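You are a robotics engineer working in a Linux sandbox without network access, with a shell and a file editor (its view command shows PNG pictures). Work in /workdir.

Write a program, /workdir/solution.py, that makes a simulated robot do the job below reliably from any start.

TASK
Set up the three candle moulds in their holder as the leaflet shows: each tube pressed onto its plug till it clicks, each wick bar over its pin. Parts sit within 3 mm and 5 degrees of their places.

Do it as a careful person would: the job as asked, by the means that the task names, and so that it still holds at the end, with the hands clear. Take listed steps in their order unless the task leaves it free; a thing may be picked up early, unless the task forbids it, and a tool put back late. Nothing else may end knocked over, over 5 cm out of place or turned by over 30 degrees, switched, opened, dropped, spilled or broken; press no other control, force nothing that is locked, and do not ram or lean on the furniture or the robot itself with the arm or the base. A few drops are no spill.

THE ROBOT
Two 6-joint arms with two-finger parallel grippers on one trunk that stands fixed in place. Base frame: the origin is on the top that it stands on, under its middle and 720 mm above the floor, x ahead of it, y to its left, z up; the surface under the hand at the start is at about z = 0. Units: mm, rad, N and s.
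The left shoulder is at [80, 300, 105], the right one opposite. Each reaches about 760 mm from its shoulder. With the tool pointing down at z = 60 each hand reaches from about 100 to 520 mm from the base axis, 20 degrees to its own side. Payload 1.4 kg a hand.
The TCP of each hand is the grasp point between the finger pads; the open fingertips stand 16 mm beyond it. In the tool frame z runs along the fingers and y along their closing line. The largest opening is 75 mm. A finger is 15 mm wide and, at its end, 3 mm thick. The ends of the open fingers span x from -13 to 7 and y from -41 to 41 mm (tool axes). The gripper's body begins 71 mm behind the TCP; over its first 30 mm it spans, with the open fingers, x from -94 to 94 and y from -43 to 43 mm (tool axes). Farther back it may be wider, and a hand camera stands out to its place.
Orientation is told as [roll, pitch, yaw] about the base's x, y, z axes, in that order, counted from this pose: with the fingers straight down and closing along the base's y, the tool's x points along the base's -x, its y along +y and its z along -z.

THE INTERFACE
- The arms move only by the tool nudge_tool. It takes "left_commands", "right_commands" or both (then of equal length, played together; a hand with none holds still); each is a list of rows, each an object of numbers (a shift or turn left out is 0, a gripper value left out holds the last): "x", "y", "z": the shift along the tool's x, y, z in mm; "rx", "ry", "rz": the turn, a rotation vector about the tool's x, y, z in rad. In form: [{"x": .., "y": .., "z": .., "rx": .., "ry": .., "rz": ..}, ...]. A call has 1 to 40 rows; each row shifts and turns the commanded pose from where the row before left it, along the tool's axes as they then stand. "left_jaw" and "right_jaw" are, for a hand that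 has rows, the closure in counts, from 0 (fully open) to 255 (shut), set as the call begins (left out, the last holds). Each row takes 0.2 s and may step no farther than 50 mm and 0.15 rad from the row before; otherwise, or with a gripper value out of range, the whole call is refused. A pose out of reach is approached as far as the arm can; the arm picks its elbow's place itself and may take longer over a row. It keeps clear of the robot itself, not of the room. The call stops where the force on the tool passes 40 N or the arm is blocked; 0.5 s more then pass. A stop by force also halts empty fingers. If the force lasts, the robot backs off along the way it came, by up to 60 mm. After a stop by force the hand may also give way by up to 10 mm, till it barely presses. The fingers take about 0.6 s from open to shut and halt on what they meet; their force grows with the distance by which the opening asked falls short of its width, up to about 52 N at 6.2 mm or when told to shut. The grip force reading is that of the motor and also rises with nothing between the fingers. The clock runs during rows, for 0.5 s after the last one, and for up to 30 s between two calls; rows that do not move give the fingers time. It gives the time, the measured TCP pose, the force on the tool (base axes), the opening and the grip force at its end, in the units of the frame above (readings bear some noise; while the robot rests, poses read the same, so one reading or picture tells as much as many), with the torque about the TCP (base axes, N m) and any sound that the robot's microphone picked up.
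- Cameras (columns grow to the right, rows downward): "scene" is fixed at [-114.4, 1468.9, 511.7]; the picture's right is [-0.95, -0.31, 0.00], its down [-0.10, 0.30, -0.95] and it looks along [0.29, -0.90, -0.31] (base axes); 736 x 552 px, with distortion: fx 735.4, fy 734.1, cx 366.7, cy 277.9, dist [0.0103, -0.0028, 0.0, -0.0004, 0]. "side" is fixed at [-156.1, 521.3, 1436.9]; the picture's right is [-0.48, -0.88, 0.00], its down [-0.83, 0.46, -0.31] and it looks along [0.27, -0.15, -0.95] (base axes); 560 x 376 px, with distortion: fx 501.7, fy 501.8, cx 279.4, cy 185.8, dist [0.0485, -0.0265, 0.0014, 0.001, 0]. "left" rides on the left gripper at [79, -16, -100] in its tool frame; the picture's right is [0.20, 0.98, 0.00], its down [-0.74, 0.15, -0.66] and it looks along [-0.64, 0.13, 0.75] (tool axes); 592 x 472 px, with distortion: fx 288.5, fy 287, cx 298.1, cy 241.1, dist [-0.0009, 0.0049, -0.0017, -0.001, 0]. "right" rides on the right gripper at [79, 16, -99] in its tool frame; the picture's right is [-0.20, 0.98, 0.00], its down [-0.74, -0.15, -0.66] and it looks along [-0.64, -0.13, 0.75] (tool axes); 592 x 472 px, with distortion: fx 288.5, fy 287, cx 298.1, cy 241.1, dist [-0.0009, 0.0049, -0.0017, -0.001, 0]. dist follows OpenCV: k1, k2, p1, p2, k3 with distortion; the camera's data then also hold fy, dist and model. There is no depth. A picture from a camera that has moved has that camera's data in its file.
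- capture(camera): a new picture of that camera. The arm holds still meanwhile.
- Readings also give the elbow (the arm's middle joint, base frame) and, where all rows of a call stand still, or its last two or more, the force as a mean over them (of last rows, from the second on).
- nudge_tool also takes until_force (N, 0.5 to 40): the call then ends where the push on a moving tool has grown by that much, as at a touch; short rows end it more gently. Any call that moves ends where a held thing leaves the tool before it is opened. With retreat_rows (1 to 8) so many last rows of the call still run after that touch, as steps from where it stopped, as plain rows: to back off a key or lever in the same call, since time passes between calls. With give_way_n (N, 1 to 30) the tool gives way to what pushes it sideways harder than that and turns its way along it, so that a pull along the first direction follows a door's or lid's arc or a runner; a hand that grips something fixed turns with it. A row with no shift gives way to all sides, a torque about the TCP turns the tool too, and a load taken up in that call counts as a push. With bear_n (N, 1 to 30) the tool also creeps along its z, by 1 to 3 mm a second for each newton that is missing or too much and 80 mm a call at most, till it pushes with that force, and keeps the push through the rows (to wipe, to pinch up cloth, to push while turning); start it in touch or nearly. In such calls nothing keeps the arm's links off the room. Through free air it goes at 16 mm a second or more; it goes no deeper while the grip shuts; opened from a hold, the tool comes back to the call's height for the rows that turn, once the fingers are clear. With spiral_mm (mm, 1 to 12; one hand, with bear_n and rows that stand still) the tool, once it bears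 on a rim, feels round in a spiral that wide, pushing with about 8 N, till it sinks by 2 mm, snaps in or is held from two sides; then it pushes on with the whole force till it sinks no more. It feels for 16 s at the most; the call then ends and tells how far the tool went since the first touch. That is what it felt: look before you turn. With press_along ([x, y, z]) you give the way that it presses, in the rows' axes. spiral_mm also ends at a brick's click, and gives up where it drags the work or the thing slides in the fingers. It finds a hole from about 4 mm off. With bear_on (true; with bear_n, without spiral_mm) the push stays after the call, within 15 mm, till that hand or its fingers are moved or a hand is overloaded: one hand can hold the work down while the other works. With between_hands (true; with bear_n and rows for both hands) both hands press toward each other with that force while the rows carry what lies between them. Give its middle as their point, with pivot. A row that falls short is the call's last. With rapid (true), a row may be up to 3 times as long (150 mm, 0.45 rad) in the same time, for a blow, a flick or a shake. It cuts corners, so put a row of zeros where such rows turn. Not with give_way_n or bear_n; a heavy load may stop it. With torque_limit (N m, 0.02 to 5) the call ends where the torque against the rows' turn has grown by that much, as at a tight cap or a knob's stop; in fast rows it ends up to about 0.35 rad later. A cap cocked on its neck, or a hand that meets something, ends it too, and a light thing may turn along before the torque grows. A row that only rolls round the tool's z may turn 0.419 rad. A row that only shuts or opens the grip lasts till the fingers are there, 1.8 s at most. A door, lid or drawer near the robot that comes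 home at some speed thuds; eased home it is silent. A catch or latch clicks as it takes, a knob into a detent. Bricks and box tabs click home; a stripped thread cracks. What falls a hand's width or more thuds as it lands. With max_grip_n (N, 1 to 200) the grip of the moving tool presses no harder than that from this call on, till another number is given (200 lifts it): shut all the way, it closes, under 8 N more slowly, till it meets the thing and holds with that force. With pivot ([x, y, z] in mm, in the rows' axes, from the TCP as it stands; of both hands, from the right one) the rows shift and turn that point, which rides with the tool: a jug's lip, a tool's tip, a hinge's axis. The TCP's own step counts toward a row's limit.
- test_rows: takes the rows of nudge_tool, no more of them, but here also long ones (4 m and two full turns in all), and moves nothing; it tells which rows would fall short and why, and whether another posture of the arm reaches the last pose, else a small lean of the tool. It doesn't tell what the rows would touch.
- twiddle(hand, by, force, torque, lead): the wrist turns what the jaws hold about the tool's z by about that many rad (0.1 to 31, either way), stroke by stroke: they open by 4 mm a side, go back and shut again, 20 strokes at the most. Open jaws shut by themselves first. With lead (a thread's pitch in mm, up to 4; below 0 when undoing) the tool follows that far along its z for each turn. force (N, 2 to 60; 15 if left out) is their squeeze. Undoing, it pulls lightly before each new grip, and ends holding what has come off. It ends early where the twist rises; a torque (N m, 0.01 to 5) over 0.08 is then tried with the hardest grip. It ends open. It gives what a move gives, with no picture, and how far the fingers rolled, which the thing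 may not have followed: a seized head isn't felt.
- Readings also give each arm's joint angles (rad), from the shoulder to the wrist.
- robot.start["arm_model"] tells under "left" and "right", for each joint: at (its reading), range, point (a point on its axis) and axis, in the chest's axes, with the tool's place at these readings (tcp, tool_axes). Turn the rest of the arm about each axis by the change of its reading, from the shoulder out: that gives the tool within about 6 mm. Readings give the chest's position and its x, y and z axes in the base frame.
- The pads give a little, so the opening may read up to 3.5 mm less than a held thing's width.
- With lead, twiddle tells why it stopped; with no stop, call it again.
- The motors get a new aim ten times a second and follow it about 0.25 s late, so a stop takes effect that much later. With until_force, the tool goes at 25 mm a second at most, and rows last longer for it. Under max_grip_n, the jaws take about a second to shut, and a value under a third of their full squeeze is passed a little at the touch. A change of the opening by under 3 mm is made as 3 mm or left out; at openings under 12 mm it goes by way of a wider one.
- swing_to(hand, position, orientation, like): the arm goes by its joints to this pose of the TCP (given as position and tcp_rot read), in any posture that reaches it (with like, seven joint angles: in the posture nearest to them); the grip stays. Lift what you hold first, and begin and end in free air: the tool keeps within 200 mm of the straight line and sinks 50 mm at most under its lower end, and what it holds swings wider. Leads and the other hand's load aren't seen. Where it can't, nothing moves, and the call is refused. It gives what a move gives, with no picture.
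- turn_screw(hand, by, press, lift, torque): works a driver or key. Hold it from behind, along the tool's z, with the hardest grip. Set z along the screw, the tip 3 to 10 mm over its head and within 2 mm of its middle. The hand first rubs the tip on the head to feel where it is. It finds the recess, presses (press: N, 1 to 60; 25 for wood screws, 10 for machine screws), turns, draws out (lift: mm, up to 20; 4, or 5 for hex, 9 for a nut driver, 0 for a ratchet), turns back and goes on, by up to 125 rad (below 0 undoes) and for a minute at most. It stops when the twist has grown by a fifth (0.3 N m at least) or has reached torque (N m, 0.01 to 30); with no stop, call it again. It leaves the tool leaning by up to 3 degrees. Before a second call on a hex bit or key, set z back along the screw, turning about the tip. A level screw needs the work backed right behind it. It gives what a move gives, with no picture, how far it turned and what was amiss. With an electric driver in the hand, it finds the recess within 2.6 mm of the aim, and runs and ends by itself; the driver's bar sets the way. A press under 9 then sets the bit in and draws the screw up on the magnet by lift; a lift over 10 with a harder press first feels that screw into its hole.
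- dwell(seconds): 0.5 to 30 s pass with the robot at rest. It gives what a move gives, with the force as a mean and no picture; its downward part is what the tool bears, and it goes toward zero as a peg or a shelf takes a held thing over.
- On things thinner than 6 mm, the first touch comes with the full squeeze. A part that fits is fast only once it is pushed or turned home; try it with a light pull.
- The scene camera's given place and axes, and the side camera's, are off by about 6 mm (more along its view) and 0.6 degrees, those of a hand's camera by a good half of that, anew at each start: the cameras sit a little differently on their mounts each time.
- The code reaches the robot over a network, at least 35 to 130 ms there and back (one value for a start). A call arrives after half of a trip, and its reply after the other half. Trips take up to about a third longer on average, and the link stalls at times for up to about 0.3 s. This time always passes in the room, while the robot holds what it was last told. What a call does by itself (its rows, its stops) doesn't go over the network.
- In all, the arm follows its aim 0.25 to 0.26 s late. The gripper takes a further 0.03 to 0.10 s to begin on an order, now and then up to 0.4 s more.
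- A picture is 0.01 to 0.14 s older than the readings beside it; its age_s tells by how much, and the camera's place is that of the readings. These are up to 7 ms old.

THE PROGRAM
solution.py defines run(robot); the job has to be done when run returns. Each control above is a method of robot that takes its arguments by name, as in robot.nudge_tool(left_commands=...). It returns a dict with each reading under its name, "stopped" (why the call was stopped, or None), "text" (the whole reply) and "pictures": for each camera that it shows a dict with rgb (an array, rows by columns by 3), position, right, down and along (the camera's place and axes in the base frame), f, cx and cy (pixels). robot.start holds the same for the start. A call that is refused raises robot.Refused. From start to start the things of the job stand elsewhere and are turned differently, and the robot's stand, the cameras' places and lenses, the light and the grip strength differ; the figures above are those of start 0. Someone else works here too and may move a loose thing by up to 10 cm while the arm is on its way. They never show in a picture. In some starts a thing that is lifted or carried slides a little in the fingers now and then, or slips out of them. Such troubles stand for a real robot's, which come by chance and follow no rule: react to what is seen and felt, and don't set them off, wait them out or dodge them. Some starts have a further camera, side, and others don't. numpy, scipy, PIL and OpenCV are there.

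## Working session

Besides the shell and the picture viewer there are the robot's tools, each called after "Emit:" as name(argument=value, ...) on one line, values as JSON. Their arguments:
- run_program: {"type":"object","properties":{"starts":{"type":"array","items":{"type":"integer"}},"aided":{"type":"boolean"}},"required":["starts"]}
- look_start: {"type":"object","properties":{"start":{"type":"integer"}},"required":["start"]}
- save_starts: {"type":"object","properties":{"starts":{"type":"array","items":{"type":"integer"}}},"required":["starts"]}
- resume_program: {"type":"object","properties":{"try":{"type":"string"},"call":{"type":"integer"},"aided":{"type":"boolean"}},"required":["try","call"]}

Start 0 reads:
clock: 0.0
left_position: [396.6, 295.1, 112.6]
left_tcp_rot: [-0.009, 0.018, 0.003]
left_ft_force: [-0.4, -1.0, 0.2]
left_torque: [-0.06, -0.01, 0.03]
left_opening: 75.0
left_gripper_force: 0.1
left_joint angles: [0.009, 0.442, 0.0, 1.335, 1.381, 1.562, 0.012]
left_elbow: [193.1, 299.0, 344.1]
right_position: [396.8, -296.1, 119.3]
right_tcp_rot: [0.005, 0.033, -0.012]
right_ft_force: [-0.2, -0.5, -0.4]
right_torque: [0.02, 0.0, -0.02]
right_opening: 75.0
right_gripper_force: 0.1
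right_joint angles: [0.007, 0.459, 0.0, 1.286, 1.428, 1.566, 0.019]
right_elbow: [197.0, -298.9, 342.2]
chest position: [0.1, 0.3, 104.9]
chest axes: [[1.0, 0.0, 0.0], [0.0, 1.0, 0.0], [0.0, 0.0, 1.0]]
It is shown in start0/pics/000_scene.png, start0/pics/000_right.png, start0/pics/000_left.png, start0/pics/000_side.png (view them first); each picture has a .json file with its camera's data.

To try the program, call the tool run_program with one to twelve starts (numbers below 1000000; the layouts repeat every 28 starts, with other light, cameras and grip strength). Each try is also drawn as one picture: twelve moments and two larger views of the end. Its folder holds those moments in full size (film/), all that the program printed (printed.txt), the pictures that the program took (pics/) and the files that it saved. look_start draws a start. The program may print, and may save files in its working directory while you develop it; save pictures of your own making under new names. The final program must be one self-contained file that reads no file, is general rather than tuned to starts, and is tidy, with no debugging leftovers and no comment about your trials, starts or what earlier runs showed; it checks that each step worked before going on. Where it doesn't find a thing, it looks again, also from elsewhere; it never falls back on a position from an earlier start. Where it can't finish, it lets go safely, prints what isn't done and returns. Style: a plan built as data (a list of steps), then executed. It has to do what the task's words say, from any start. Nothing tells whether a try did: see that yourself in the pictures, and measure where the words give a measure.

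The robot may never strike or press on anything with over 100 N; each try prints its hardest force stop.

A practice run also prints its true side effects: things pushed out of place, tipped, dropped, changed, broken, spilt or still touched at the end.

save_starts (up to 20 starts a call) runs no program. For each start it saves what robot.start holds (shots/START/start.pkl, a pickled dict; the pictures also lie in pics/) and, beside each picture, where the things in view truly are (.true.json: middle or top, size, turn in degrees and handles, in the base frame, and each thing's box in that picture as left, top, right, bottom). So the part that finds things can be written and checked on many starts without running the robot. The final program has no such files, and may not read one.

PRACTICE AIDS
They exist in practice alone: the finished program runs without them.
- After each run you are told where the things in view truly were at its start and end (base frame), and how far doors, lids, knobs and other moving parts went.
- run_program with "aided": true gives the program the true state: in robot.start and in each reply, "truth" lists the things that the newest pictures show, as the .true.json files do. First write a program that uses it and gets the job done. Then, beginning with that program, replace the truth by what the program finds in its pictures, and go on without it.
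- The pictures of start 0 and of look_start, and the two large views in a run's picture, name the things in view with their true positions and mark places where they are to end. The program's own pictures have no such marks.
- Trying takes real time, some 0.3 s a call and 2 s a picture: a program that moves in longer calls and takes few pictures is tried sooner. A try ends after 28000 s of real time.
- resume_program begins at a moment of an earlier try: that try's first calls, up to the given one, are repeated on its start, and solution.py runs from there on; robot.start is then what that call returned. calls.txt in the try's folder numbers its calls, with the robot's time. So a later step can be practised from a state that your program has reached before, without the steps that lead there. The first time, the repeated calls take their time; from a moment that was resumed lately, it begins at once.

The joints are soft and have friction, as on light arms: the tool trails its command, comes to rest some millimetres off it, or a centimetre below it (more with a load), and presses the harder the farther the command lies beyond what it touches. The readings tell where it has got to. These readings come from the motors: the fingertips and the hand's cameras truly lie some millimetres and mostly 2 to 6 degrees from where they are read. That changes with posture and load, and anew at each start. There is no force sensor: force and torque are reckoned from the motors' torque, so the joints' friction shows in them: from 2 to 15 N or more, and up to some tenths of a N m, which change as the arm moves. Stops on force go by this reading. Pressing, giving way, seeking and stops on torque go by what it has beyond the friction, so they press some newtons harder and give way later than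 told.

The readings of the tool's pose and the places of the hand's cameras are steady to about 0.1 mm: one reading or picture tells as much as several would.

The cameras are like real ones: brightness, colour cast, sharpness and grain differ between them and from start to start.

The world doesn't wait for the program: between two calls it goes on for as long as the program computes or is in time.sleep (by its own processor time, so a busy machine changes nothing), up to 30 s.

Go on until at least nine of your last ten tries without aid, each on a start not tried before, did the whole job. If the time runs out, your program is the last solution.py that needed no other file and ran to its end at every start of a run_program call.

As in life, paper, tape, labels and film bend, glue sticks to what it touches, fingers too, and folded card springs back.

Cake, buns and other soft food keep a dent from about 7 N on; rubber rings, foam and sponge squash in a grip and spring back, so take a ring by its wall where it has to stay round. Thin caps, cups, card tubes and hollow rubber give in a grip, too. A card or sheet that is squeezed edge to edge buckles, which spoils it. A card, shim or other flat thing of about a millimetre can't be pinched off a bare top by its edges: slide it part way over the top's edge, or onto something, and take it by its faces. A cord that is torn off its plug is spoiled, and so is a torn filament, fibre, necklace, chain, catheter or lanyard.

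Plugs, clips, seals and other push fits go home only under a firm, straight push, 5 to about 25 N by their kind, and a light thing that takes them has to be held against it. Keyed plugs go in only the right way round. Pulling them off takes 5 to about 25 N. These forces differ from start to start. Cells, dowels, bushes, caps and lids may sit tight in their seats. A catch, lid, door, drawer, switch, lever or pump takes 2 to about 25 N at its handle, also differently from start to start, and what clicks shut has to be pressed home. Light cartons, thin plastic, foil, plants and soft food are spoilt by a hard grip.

```bash
cd /workdir; ls -laR . | head -50; for f in start0/pics/*.json; do echo $f; cat $f; echo; done; nproc; free -g; python3 -V
```

```text
.:
total 16
drwxr-xr-x  4 agent agent 4096 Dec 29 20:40 .
drwxr-xr-x 22 root  root  4096 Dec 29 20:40 ..
drwxr-xr-x  2 agent agent 4096 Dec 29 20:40 pics
drwxr-xr-x  3 agent agent 4096 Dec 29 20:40 start0

./pics:
total 8
drwxr-xr-x 2 agent agent 4096 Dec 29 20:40 .
drwxr-xr-x 4 agent agent 4096 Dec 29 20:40 ..

./start0:
total 12
drwxr-xr-x 3 agent agent 4096 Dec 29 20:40 .
drwxr-xr-x 4 agent agent 4096 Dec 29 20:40 ..
drwxr-xr-x 2 agent agent 4096 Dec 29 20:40 pics

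./start0/pics:
total 1564
drwxr-xr-x 2 agent agent   4096 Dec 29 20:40 .
drwxr-xr-x 3 agent agent   4096 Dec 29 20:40 ..
-rw-r--r-- 1 agent agent    275 Jan  1  1970 000_left.json
-rw-r--r-- 1 agent agent 364759 Jan  1  1970 000_left.png
-rw-r--r-- 1 agent agent    274 Jan  1  1970 000_right.json
-rw-r--r-- 1 agent agent 282608 Jan  1  1970 000_right.png
-rw-r--r-- 1 agent agent    273 Jan  1  1970 000_scene.json
-rw-r--r-- 1 agent agent 568316 Jan  1  1970 000_scene.png
-rw-r--r-- 1 agent agent    274 Jan  1  1970 000_side.json
-rw-r--r-- 1 agent agent 355350 Jan  1  1970 000_side.png
start0/pics/000_left.json
{"position": [318.9, 279.7, 213.6], "right": [-0.2066, 0.9784, -0.0043], "down": [0.7487, 0.1609, 0.6431], "along": [0.6299, 0.1296, -0.7658], "f": 288.5, "cx": 298.1, "cy": 241.1, "fy": 287.0, "dist": [-0.0009, 0.0049, -0.0017, -0.001, 0], "model": "radial", "age_s": 0.038}
start0/pics/000_right.json
{"position": [320.5, -279.2, 221.2], "right": [0.2137, 0.9769, -0.0011], "down": [0.7573, -0.165, 0.632], "along": [0.6172, -0.1359, -0.775], "f": 288.5, "cx": 298.1, "cy": 241.1, "fy": 287.0, "dist": [-0.0009, 0.0049, -0.0017, -0.001, 0], "model": "radial", "age_s": 0.048}
start0/pics/000_scene.json
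{"position": [-114.4, 1468.9, 511.7], "right": [-0.952, -0.3061, 0.0], "down": [-0.0958, 0.2979, -0.9498], "along": [0.2908, -0.9042, -0.3129], "f": 735.4, "cx": 366.7, "cy": 277.9, "fy": 734.1, "dist": [0.0103, -0.0028, 0.0, -0.0004, 0], "model": "radial", "age_s": 0.088}
start0/pics/000_side.json
{"position": [-156.1, 521.3, 1436.9], "right": [-0.4813, -0.8765, 0.0], "down": [-0.8327, 0.4572, -0.3124], "along": [0.2739, -0.1504, -0.9499], "f": 501.7, "cx": 279.4, "cy": 185.8, "fy": 501.8, "dist": [0.0485, -0.0265, 0.0014, 0.001, 0], "model": "radial", "age_s": 0.11}
2
               total        used        free      shared  buff/cache   available
Mem:               3           0           3           0           0           3
Swap:              0           0           0
Python 3.13.15
```

View /workdir/start0/pics/000_scene.png

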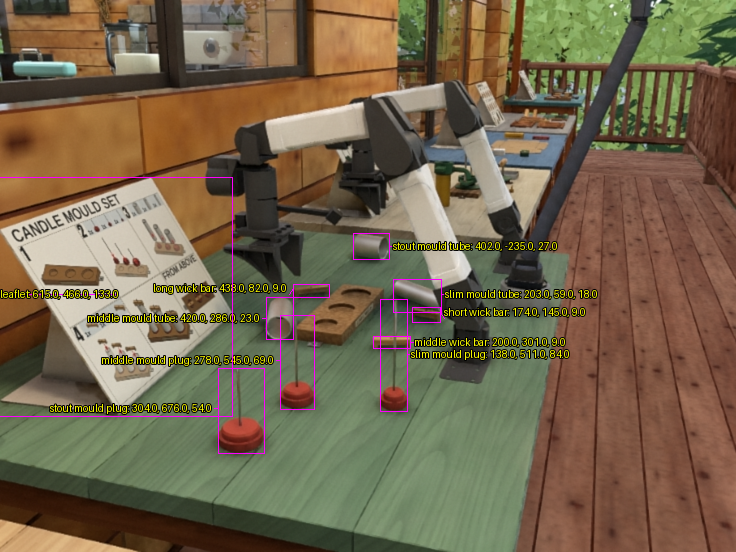

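View /workdir/start0/pics/000_right.png

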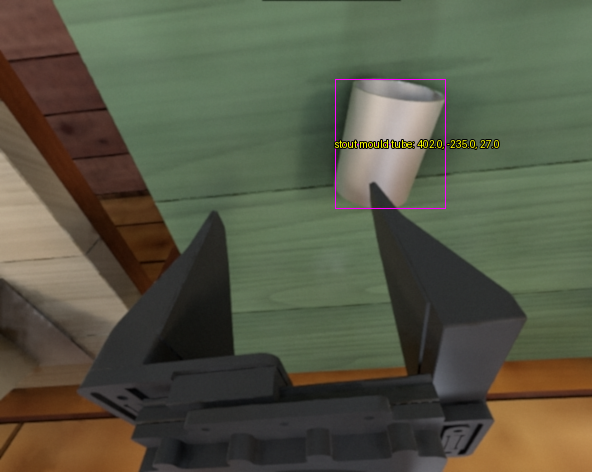

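View /workdir/start0/pics/000_left.png

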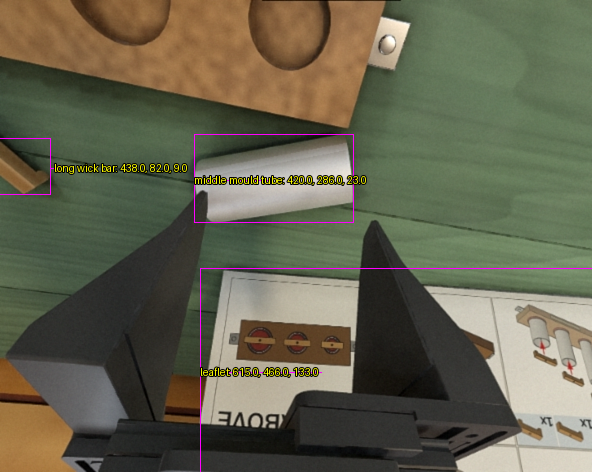

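View /workdir/start0/pics/000_side.png

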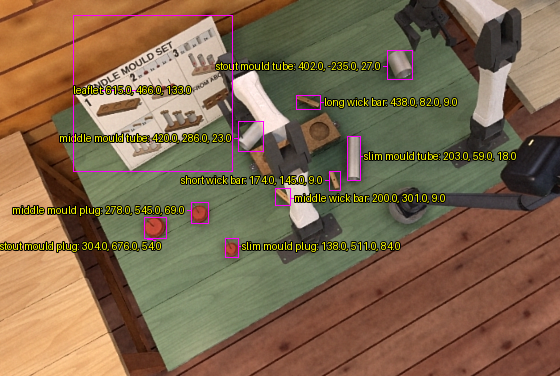

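Emit:
save_starts(starts=[0,1,2,3,4,5,6,7,8,9,10,11,12,13,14,15,16,17,18,19])

```text
shots/0: start.pkl, pics/000_scene.true.json, pics/000_right.true.json, pics/000_left.true.json, pics/000_side.true.json
shots/1: start.pkl, pics/000_scene.true.json, pics/000_right.true.json, pics/000_left.true.json, pics/000_side.true.json
shots/2: start.pkl, pics/000_scene.true.json, pics/000_right.true.json, pics/000_left.true.json, pics/000_side.true.json
shots/3: start.pkl, pics/000_scene.true.json, pics/000_right.true.json, pics/000_left.true.json, pics/000_side.true.json
shots/4: start.pkl, pics/000_scene.true.json, pics/000_right.true.json, pics/000_left.true.json, pics/000_side.true.json
shots/5: start.pkl, pics/000_scene.true.json, pics/000_right.true.json, pics/000_left.true.json, pics/000_side.true.json
shots/6: start.pkl, pics/000_scene.true.json, pics/000_right.true.json, pics/000_left.true.json, pics/000_side.true.json
shots/7: start.pkl, pics/000_scene.true.json, pics/000_right.true.json, pics/000_left.true.json, pics/000_side.true.json
start 8: the simulator could not run this start; take another
shots/9: start.pkl, pics/000_scene.true.json, pics/000_right.true.json, pics/000_left.true.json, pics/000_side.true.json
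shots/10: start.pkl, pics/000_scene.true.json, pics/000_right.true.json, pics/000_left.true.json, pics/000_side.true.json
shots/11: start.pkl, pics/000_scene.true.json, pics/000_right.true.json, pics/000_left.true.json, pics/000_side.true.json
shots/12: start.pkl, pics/000_scene.true.json, pics/000_right.true.json, pics/000_left.true.json, pics/000_side.true.json
shots/13: start.pkl, pics/000_scene.true.json, pics/000_right.true.json, pics/000_left.true.json, pics/000_side.true.json
shots/14: start.pkl, pics/000_scene.true.json, pics/000_right.true.json, pics/000_left.true.json, pics/000_side.true.json
shots/15: start.pkl, pics/000_scene.true.json, pics/000_right.true.json, pics/000_left.true.json, pics/000_side.true.json
shots/16: start.pkl, pics/000_scene.true.json, pics/000_right.true.json, pics/000_left.true.json, pics/000_side.true.json
shots/17: start.pkl, pics/000_scene.true.json, pics/000_right.true.json, pics/000_left.true.json, pics/000_side.true.json
shots/18: start.pkl, pics/000_scene.true.json, pics/000_right.true.json, pics/000_left.true.json, pics/000_side.true.json
shots/19: start.pkl, pics/000_scene.true.json, pics/000_right.true.json, pics/000_left.true.json, pics/000_side.true.json
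```

Emit:
look_start(start=1)

```text
clock: 0.0
left_position: [397.7, 295.1, 112.7]
left_tcp_rot: [-0.007, 0.014, 0.004]
left_ft_force: [-0.1, 0.0, 0.0]
left_torque: [-0.02, -0.02, -0.02]
left_opening: 75.1
left_gripper_force: 0.1
left_joint angles: [0.009, 0.442, 0.0, 1.335, 1.379, 1.564, 0.012]
left_elbow: [193.2, 299.0, 344.0]
right_position: [397.7, -295.6, 119.0]
right_tcp_rot: [0.007, 0.03, 0.0]
right_ft_force: [-0.2, -0.4, 0.1]
right_torque: [0.02, 0.01, 0.01]
right_opening: 75.1
right_gripper_force: 0.1
right_joint angles: [0.007, 0.459, 0.0, 1.288, 1.424, 1.564, 0.009]
right_elbow: [197.1, -298.9, 341.9]
chest position: [0.0, -0.0, 105.1]
chest axes: [[1.0, 0.0, 0.0], [0.0, 1.0, 0.0], [0.0, 0.0, 1.0]]
pictures: runs/002_start1/pics/000_scene.png, runs/002_start1/pics/000_right.png, runs/002_start1/pics/000_left.png, runs/002_start1/pics/000_side.png
```

```bash
cd /workdir; ls shots/0 shots/0/pics; for c in scene side left right; do echo $c; cat shots/0/pics/000_$c.true.json; echo; done; python3 -c "
import pickle
s=pickle.load(open('shots/0/start.pkl','rb'))
for k,v in s.items():
    if k=='pictures':
        for c,p in v.items(): print(c,{a:(b if a!='rgb' else b.shape) for a,b in p.items()})
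    else: print(k,repr(v))
"
```

```text
shots/0:
pics
start.pkl

shots/0/pics:
000_left.json
000_left.png
000_left.true.json
000_right.json
000_right.png
000_right.true.json
000_scene.json
000_scene.png
000_scene.true.json
000_side.json
000_side.png
000_side.true.json
scene
{"time_s": 0.0, "things": [{"name": "slim mould plug", "centre": [138.0, 511.0, 84.0], "size": [40.0, 40.0, 167.0], "yaw": -177.0, "tilt": 0, "foot_top_z": [0.0, 167.0], "box": [380, 299, 407, 411]}, {"name": "short wick bar", "centre": [174.0, 145.0, 9.0], "size": [54.0, 14.0, 17.0], "yaw": -10.0, "tilt": 0, "foot_top_z": [0.0, 17.0], "box": [412, 307, 440, 322]}, {"name": "middle mould plug", "centre": [278.0, 545.0, 69.0], "size": [50.0, 50.0, 137.0], "yaw": -50.0, "tilt": 0, "foot_top_z": [0.0, 137.0], "box": [280, 315, 314, 409]}, {"name": "middle wick bar", "centre": [200.0, 301.0, 9.0], "size": [64.0, 14.0, 17.0], "yaw": -161.0, "tilt": 0, "foot_top_z": [0.0, 17.0], "box": [373, 336, 410, 348]}, {"name": "stout mould plug", "centre": [304.0, 676.0, 54.0], "size": [60.0, 60.0, 107.0], "yaw": 160.0, "tilt": 0, "foot_top_z": [0.0, 107.0], "box": [218, 368, 264, 453]}, {"name": "long wick bar", "centre": [438.0, 82.0, 9.0], "size": [74.0, 14.0, 17.0], "yaw": 37.0, "tilt": 0, "foot_top_z": [0.0, 17.0], "box": [293, 284, 329, 297]}, {"name": "slim mould tube", "centre": [203.0, 59.0, 18.0], "size": [35.0, 35.0, 130.0], "yaw": 148.0, "tilt": 90, "foot_top_z": [0.0, 35.0], "box": [393, 279, 441, 312]}, {"name": "middle mould tube", "centre": [420.0, 286.0, 23.0], "size": [45.0, 45.0, 100.0], "yaw": -69.0, "tilt": 90, "foot_top_z": [0.0, 45.0], "box": [266, 297, 293, 339]}, {"name": "stout mould tube", "centre": [402.0, -235.0, 27.0], "size": [55.0, 55.0, 70.0], "yaw": -11.0, "tilt": 90, "foot_top_z":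 [0.0, 55.0], "box": [353, 233, 389, 259]}, {"name": "leaflet", "centre": [615.0, 466.0, 133.0], "size": [420.0, 193.0, 265.0], "yaw": -85.0, "tilt": 0, "foot_top_z": [0.0, 265.0], "box": [-1, 177, 232, 416]}]}
side
{"time_s": 0.0, "things": [{"name": "slim mould plug", "centre": [138.0, 511.0, 84.0], "size": [40.0, 40.0, 167.0], "yaw": -177.0, "tilt": 0, "foot_top_z": [0.0, 167.0], "box": [225, 238, 238, 257]}, {"name": "short wick bar", "centre": [174.0, 145.0, 9.0], "size": [54.0, 14.0, 17.0], "yaw": -10.0, "tilt": 0, "foot_top_z": [0.0, 17.0], "box": [329, 171, 340, 190]}, {"name": "middle mould plug", "centre": [278.0, 545.0, 69.0], "size": [50.0, 50.0, 137.0], "yaw": -50.0, "tilt": 0, "foot_top_z": [0.0, 137.0], "box": [191, 202, 208, 223]}, {"name": "middle wick bar", "centre": [200.0, 301.0, 9.0], "size": [64.0, 14.0, 17.0], "yaw": -161.0, "tilt": 0, "foot_top_z": [0.0, 17.0], "box": [275, 188, 290, 205]}, {"name": "stout mould plug", "centre": [304.0, 676.0, 54.0], "size": [60.0, 60.0, 107.0], "yaw": 160.0, "tilt": 0, "foot_top_z": [0.0, 107.0], "box": [144, 217, 166, 238]}, {"name": "long wick bar", "centre": [438.0, 82.0, 9.0], "size": [74.0, 14.0, 17.0], "yaw": 37.0, "tilt": 0, "foot_top_z": [0.0, 17.0], "box": [296, 95, 320, 109]}, {"name": "slim mould tube", "centre": [203.0, 59.0, 18.0], "size": [35.0, 35.0, 130.0], "yaw": 148.0, "tilt": 90, "foot_top_z": [0.0, 35.0], "box": [347, 136, 360, 180]}, {"name": "middle mould tube", "centre": [420.0, 286.0, 23.0], "size": [45.0, 45.0, 100.0], "yaw": -69.0, "tilt": 90, "foot_top_z": [0.0, 45.0], "box": [238, 121, 263, 151]}, {"name": "stout mould tube", "centre": [402.0, -235.0, 27.0], "size": [55.0, 55.0, 70.0], "yaw": -11.0, "tilt": 90, "foot_top_z": [0.0, 55.0], "box": [387, 50, 412, 79]}, {"name": "leaflet",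 "centre": [615.0, 466.0, 133.0], "size": [420.0, 193.0, 265.0], "yaw": -85.0, "tilt": 0, "foot_top_z": [0.0, 265.0], "box": [73, 15, 232, 171]}]}
left
{"time_s": 0.0, "things": [{"name": "slim mould plug", "centre": [138.0, 511.0, 84.0], "size": [40.0, 40.0, 167.0], "yaw": -177.0, "tilt": 0, "foot_top_z": [0.0, 167.0]}, {"name": "short wick bar", "centre": [174.0, 145.0, 9.0], "size": [54.0, 14.0, 17.0], "yaw": -10.0, "tilt": 0, "foot_top_z": [0.0, 17.0]}, {"name": "middle mould plug", "centre": [278.0, 545.0, 69.0], "size": [50.0, 50.0, 137.0], "yaw": -50.0, "tilt": 0, "foot_top_z": [0.0, 137.0]}, {"name": "middle wick bar", "centre": [200.0, 301.0, 9.0], "size": [64.0, 14.0, 17.0], "yaw": -161.0, "tilt": 0, "foot_top_z": [0.0, 17.0]}, {"name": "stout mould plug", "centre": [304.0, 676.0, 54.0], "size": [60.0, 60.0, 107.0], "yaw": 160.0, "tilt": 0, "foot_top_z": [0.0, 107.0]}, {"name": "long wick bar", "centre": [438.0, 82.0, 9.0], "size": [74.0, 14.0, 17.0], "yaw": 37.0, "tilt": 0, "foot_top_z": [0.0, 17.0], "box": [-4, 138, 50, 194]}, {"name": "slim mould tube", "centre": [203.0, 59.0, 18.0], "size": [35.0, 35.0, 130.0], "yaw": 148.0, "tilt": 90, "foot_top_z": [0.0, 35.0]}, {"name": "middle mould tube", "centre": [420.0, 286.0, 23.0], "size": [45.0, 45.0, 100.0], "yaw": -69.0, "tilt": 90, "foot_top_z": [0.0, 45.0], "box": [194, 134, 353, 222]}, {"name": "stout mould tube", "centre": [402.0, -235.0, 27.0], "size": [55.0, 55.0, 70.0], "yaw": -11.0, "tilt": 90, "foot_top_z": [0.0, 55.0]}, {"name": "leaflet", "centre": [615.0, 466.0, 133.0], "size": [420.0, 193.0, 265.0], "yaw": -85.0, "tilt": 0, "foot_top_z": [0.0, 265.0], "box": [200, 268, 600, 482]}]}
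right
{"time_s": 0.0, "things": [{"name": "slim mould plug", "centre": [138.0, 511.0, 84.0], "size": [40.0, 40.0, 167.0], "yaw": -177.0, "tilt": 0, "foot_top_z": [0.0, 167.0]}, {"name": "short wick bar", "centre": [174.0, 145.0, 9.0], "size": [54.0, 14.0, 17.0], "yaw": -10.0, "tilt": 0, "foot_top_z": [0.0, 17.0]}, {"name": "middle mould plug", "centre": [278.0, 545.0, 69.0], "size": [50.0, 50.0, 137.0], "yaw": -50.0, "tilt": 0, "foot_top_z": [0.0, 137.0]}, {"name": "middle wick bar", "centre": [200.0, 301.0, 9.0], "size": [64.0, 14.0, 17.0], "yaw": -161.0, "tilt": 0, "foot_top_z": [0.0, 17.0]}, {"name": "stout mould plug", "centre": [304.0, 676.0, 54.0], "size": [60.0, 60.0, 107.0], "yaw": 160.0, "tilt": 0, "foot_top_z": [0.0, 107.0]}, {"name": "long wick bar", "centre": [438.0, 82.0, 9.0], "size": [74.0, 14.0, 17.0], "yaw": 37.0, "tilt": 0, "foot_top_z": [0.0, 17.0]}, {"name": "slim mould tube", "centre": [203.0, 59.0, 18.0], "size": [35.0, 35.0, 130.0], "yaw": 148.0, "tilt": 90, "foot_top_z": [0.0, 35.0]}, {"name": "middle mould tube", "centre": [420.0, 286.0, 23.0], "size": [45.0, 45.0, 100.0], "yaw": -69.0, "tilt": 90, "foot_top_z": [0.0, 45.0]}, {"name": "stout mould tube", "centre": [402.0, -235.0, 27.0], "size": [55.0, 55.0, 70.0], "yaw": -11.0, "tilt": 90, "foot_top_z": [0.0, 55.0], "box": [335, 79, 445, 208]}, {"name": "leaflet", "centre": [615.0, 466.0, 133.0], "size": [420.0, 193.0, 265.0], "yaw": -85.0, "tilt": 0, "foot_top_z": [0.0, 265.0]}]}
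stopped None
text 'clock: 0.0\nleft_position: [396.6, 295.1, 112.6]\nleft_tcp_rot: [-0.009, 0.018, 0.003]\nleft_ft_force: [-0.4, -1.0, 0.2]\nleft_torque: [-0.06, -0.01, 0.03]\nleft_opening: 75.0\nleft_gripper_force: 0.1\nleft_joint angles: [0.009, 0.442, 0.0, 1.335, 1.381, 1.562, 0.012]\nleft_elbow: [193.1, 299.0, 344.1]\nright_position: [396.8, -296.1, 119.3]\nright_tcp_rot: [0.005, 0.033, -0.012]\nright_ft_force: [-0.2, -0.5, -0.4]\nright_torque: [0.02, 0.0, -0.02]\nright_opening: 75.0\nright_gripper_force: 0.1\nright_joint angles: [0.007, 0.459, 0.0, 1.286, 1.428, 1.566, 0.019]\nright_elbow: [197.0, -298.9, 342.2]\nchest position: [0.1, 0.3, 104.9]\nchest axes: [[1.0, 0.0, 0.0], [0.0, 1.0, 0.0], [0.0, 0.0, 1.0]]'
clock 0.0
left_position [396.6, 295.1, 112.6]
left_tcp_rot [-0.009, 0.018, 0.003]
left_ft_force [-0.4, -1.0, 0.2]
left_torque [-0.06, -0.01, 0.03]
left_opening 75.0
left_gripper_force 0.1
left_joint angles [0.009, 0.442, 0.0, 1.335, 1.381, 1.562, 0.012]
left_elbow [193.1, 299.0, 344.1]
right_position [396.8, -296.1, 119.3]
right_tcp_rot [0.005, 0.033, -0.012]
right_ft_force [-0.2, -0.5, -0.4]
right_torque [0.02, 0.0, -0.02]
right_opening 75.0
right_gripper_force 0.1
right_joint angles [0.007, 0.459, 0.0, 1.286, 1.428, 1.566, 0.019]
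right_elbow [197.0, -298.9, 342.2]
chest position [0.1, 0.3, 104.9]
chest axes [[1.0, 0.0, 0.0], [0.0, 1.0, 0.0], [0.0, 0.0, 1.0]]
scene {'position': array([-114.4, 1468.9,  511.7]), 'right': array([-0.952 , -0.3061,  0.    ]), 'down': array([-0.0958,  0.2979, -0.9498]), 'along': array([ 0.2908, -0.9042, -0.3129]), 'f': 735.4, 'cx': 366.7, 'cy': 277.9, 'fy': 734.1, 'dist': array([ 0.0103, -0.0028,  0.    , -0.0004,  0.    ]), 'model': 'radial', 'age_s': 0.088, 'rgb': (552, 736, 3)}
right {'position': array([ 320.5, -279.2,  221.2]), 'right': array([ 0.2137,  0.9769, -0.0011]), 'down': array([ 0.7573, -0.165 ,  0.632 ]), 'along': array([ 0.6172, -0.1359, -0.775 ]), 'f': 288.5, 'cx': 298.1, 'cy': 241.1, 'fy': 287.0, 'dist': array([-0.0009,  0.0049, -0.0017, -0.001 ,  0.    ]), 'model': 'radial', 'age_s': 0.048, 'rgb': (472, 592, 3)}
left {'position': array([318.9, 279.7, 213.6]), 'right': array([-0.2066,  0.9784, -0.0043]), 'down': array([0.7487, 0.1609, 0.6431]), 'along': array([ 0.6299,  0.1296, -0.7658]), 'f': 288.5, 'cx': 298.1, 'cy': 241.1, 'fy': 287.0, 'dist': array([-0.0009,  0.0049, -0.0017, -0.001 ,  0.    ]), 'model': 'radial', 'age_s': 0.038, 'rgb': (472, 592, 3)}
side {'position': array([-156.1,  521.3, 1436.9]), 'right': array([-0.4813, -0.8765,  0.    ]), 'down': array([-0.8327,  0.4572, -0.3124]), 'along': array([ 0.2739, -0.1504, -0.9499]), 'f': 501.7, 'cx': 279.4, 'cy': 185.8, 'fy': 501.8, 'dist': array([ 0.0485, -0.0265,  0.0014,  0.001 ,  0.    ]), 'model': 'radial', 'age_s': 0.11, 'rgb': (376, 560, 3)}
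arm_model {'left': {'at': [0.00855, 0.44174, 0.0, 1.33605, 1.38108, 1.56207, 0.01152], 'range': [[-2.58309, 3.01942], [-1.53589, 2.05949], [0.0, 0.0], [0.03491, 3.05433], [-1.53589, 1.53589], [0.03491, 3.10669], [-2.05949, 2.05949]], 'point': [[60.0, 300.0, -40.9], [80.0, 299.8, 0.0], [80.0, 299.8, 0.0], [192.9, 298.8, 238.7], [445.0, 296.7, 247.0], [483.2, 296.3, 172.4], [443.1, 296.4, 137.8]], 'axis': [[0.0, 0.0, -1.0], [0.0086, 1.0, 0.0], [0.0, 0.0, 0.0], [0.0086, 1.0, 0.0], [0.0086, 1.0, 0.0], [0.9998, -0.0086, -0.0173], [0.0173, 0.0086, 0.9998]], 'slides': [False, False, False, False, False, False, False], 'tcp': [396.8, 295.1, 7.5], 'tool_axes': [[-0.9998, -0.0029, 0.0174], [-0.0031, 1.0, -0.0085], [-0.0173, -0.0086, -0.9998]]}, 'right': {'at': [0.00663, 0.45902, 0.0, 1.28666, 1.42838, 1.56556, 0.0185], 'range': [[-2.58309, 3.01942], [-1.53589, 2.05949], [0.0, 0.0], [0.03491, 3.05433], [-1.53589, 1.53589], [0.03491, 3.10669], [-2.05949, 2.05949]], 'point': [[60.0, -300.0, -40.9], [80.0, -299.8, 0.0], [80.0, -299.8, 0.0], [197.0, -299.1, 236.7], [448.7, -297.4, 253.2], [485.7, -297.2, 177.9], [445.1, -297.3, 143.9]], 'axis': [[0.0, 0.0, 1.0], [-0.0066, 1.0, 0.0], [0.0, 0.0, 0.0], [-0.0066, 1.0, 0.0], [-0.0066, 1.0, 0.0], [-0.9995, -0.0066, 0.0325], [-0.0325, 0.0051, -0.9995]], 'slides': [False, False, False, False, False, False, False], 'tcp': [396.9, -296.1, 14.4], 'tool_axes': [[-0.9994, 0.0118, 0.0326], [0.012, 0.9999, 0.0047], [-0.0325, 0.0051, -0.9995]]}}
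```

View /workdir/runs/002_start1/pics/000_scene.png

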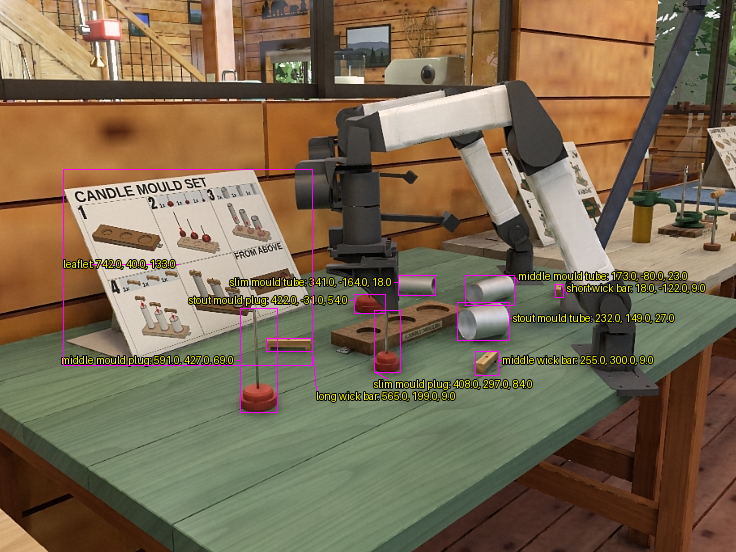

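Emit:
save_starts(starts=[20,21,22,23,24,25,26,27,36,28,29])

```text
shots/20: start.pkl, pics/000_scene.true.json, pics/000_right.true.json, pics/000_left.true.json, pics/000_side.true.json
shots/21: start.pkl, pics/000_scene.true.json, pics/000_right.true.json, pics/000_left.true.json, pics/000_side.true.json
shots/22: start.pkl, pics/000_scene.true.json, pics/000_right.true.json, pics/000_left.true.json, pics/000_side.true.json
shots/23: start.pkl, pics/000_scene.true.json, pics/000_right.true.json, pics/000_left.true.json, pics/000_side.true.json
shots/24: start.pkl, pics/000_scene.true.json, pics/000_right.true.json, pics/000_left.true.json, pics/000_side.true.json
shots/25: start.pkl, pics/000_scene.true.json, pics/000_right.true.json, pics/000_left.true.json, pics/000_side.true.json
shots/26: start.pkl, pics/000_scene.true.json, pics/000_right.true.json, pics/000_left.true.json, pics/000_side.true.json
shots/27: start.pkl, pics/000_scene.true.json, pics/000_right.true.json, pics/000_left.true.json, pics/000_side.true.json
shots/36: start.pkl, pics/000_scene.true.json, pics/000_right.true.json, pics/000_left.true.json, pics/000_side.true.json
shots/28: start.pkl, pics/000_scene.true.json, pics/000_right.true.json, pics/000_left.true.json, pics/000_side.true.json
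shots/29: start.pkl, pics/000_scene.true.json, pics/000_right.true.json, pics/000_left.true.json, pics/000_side.true.json
```

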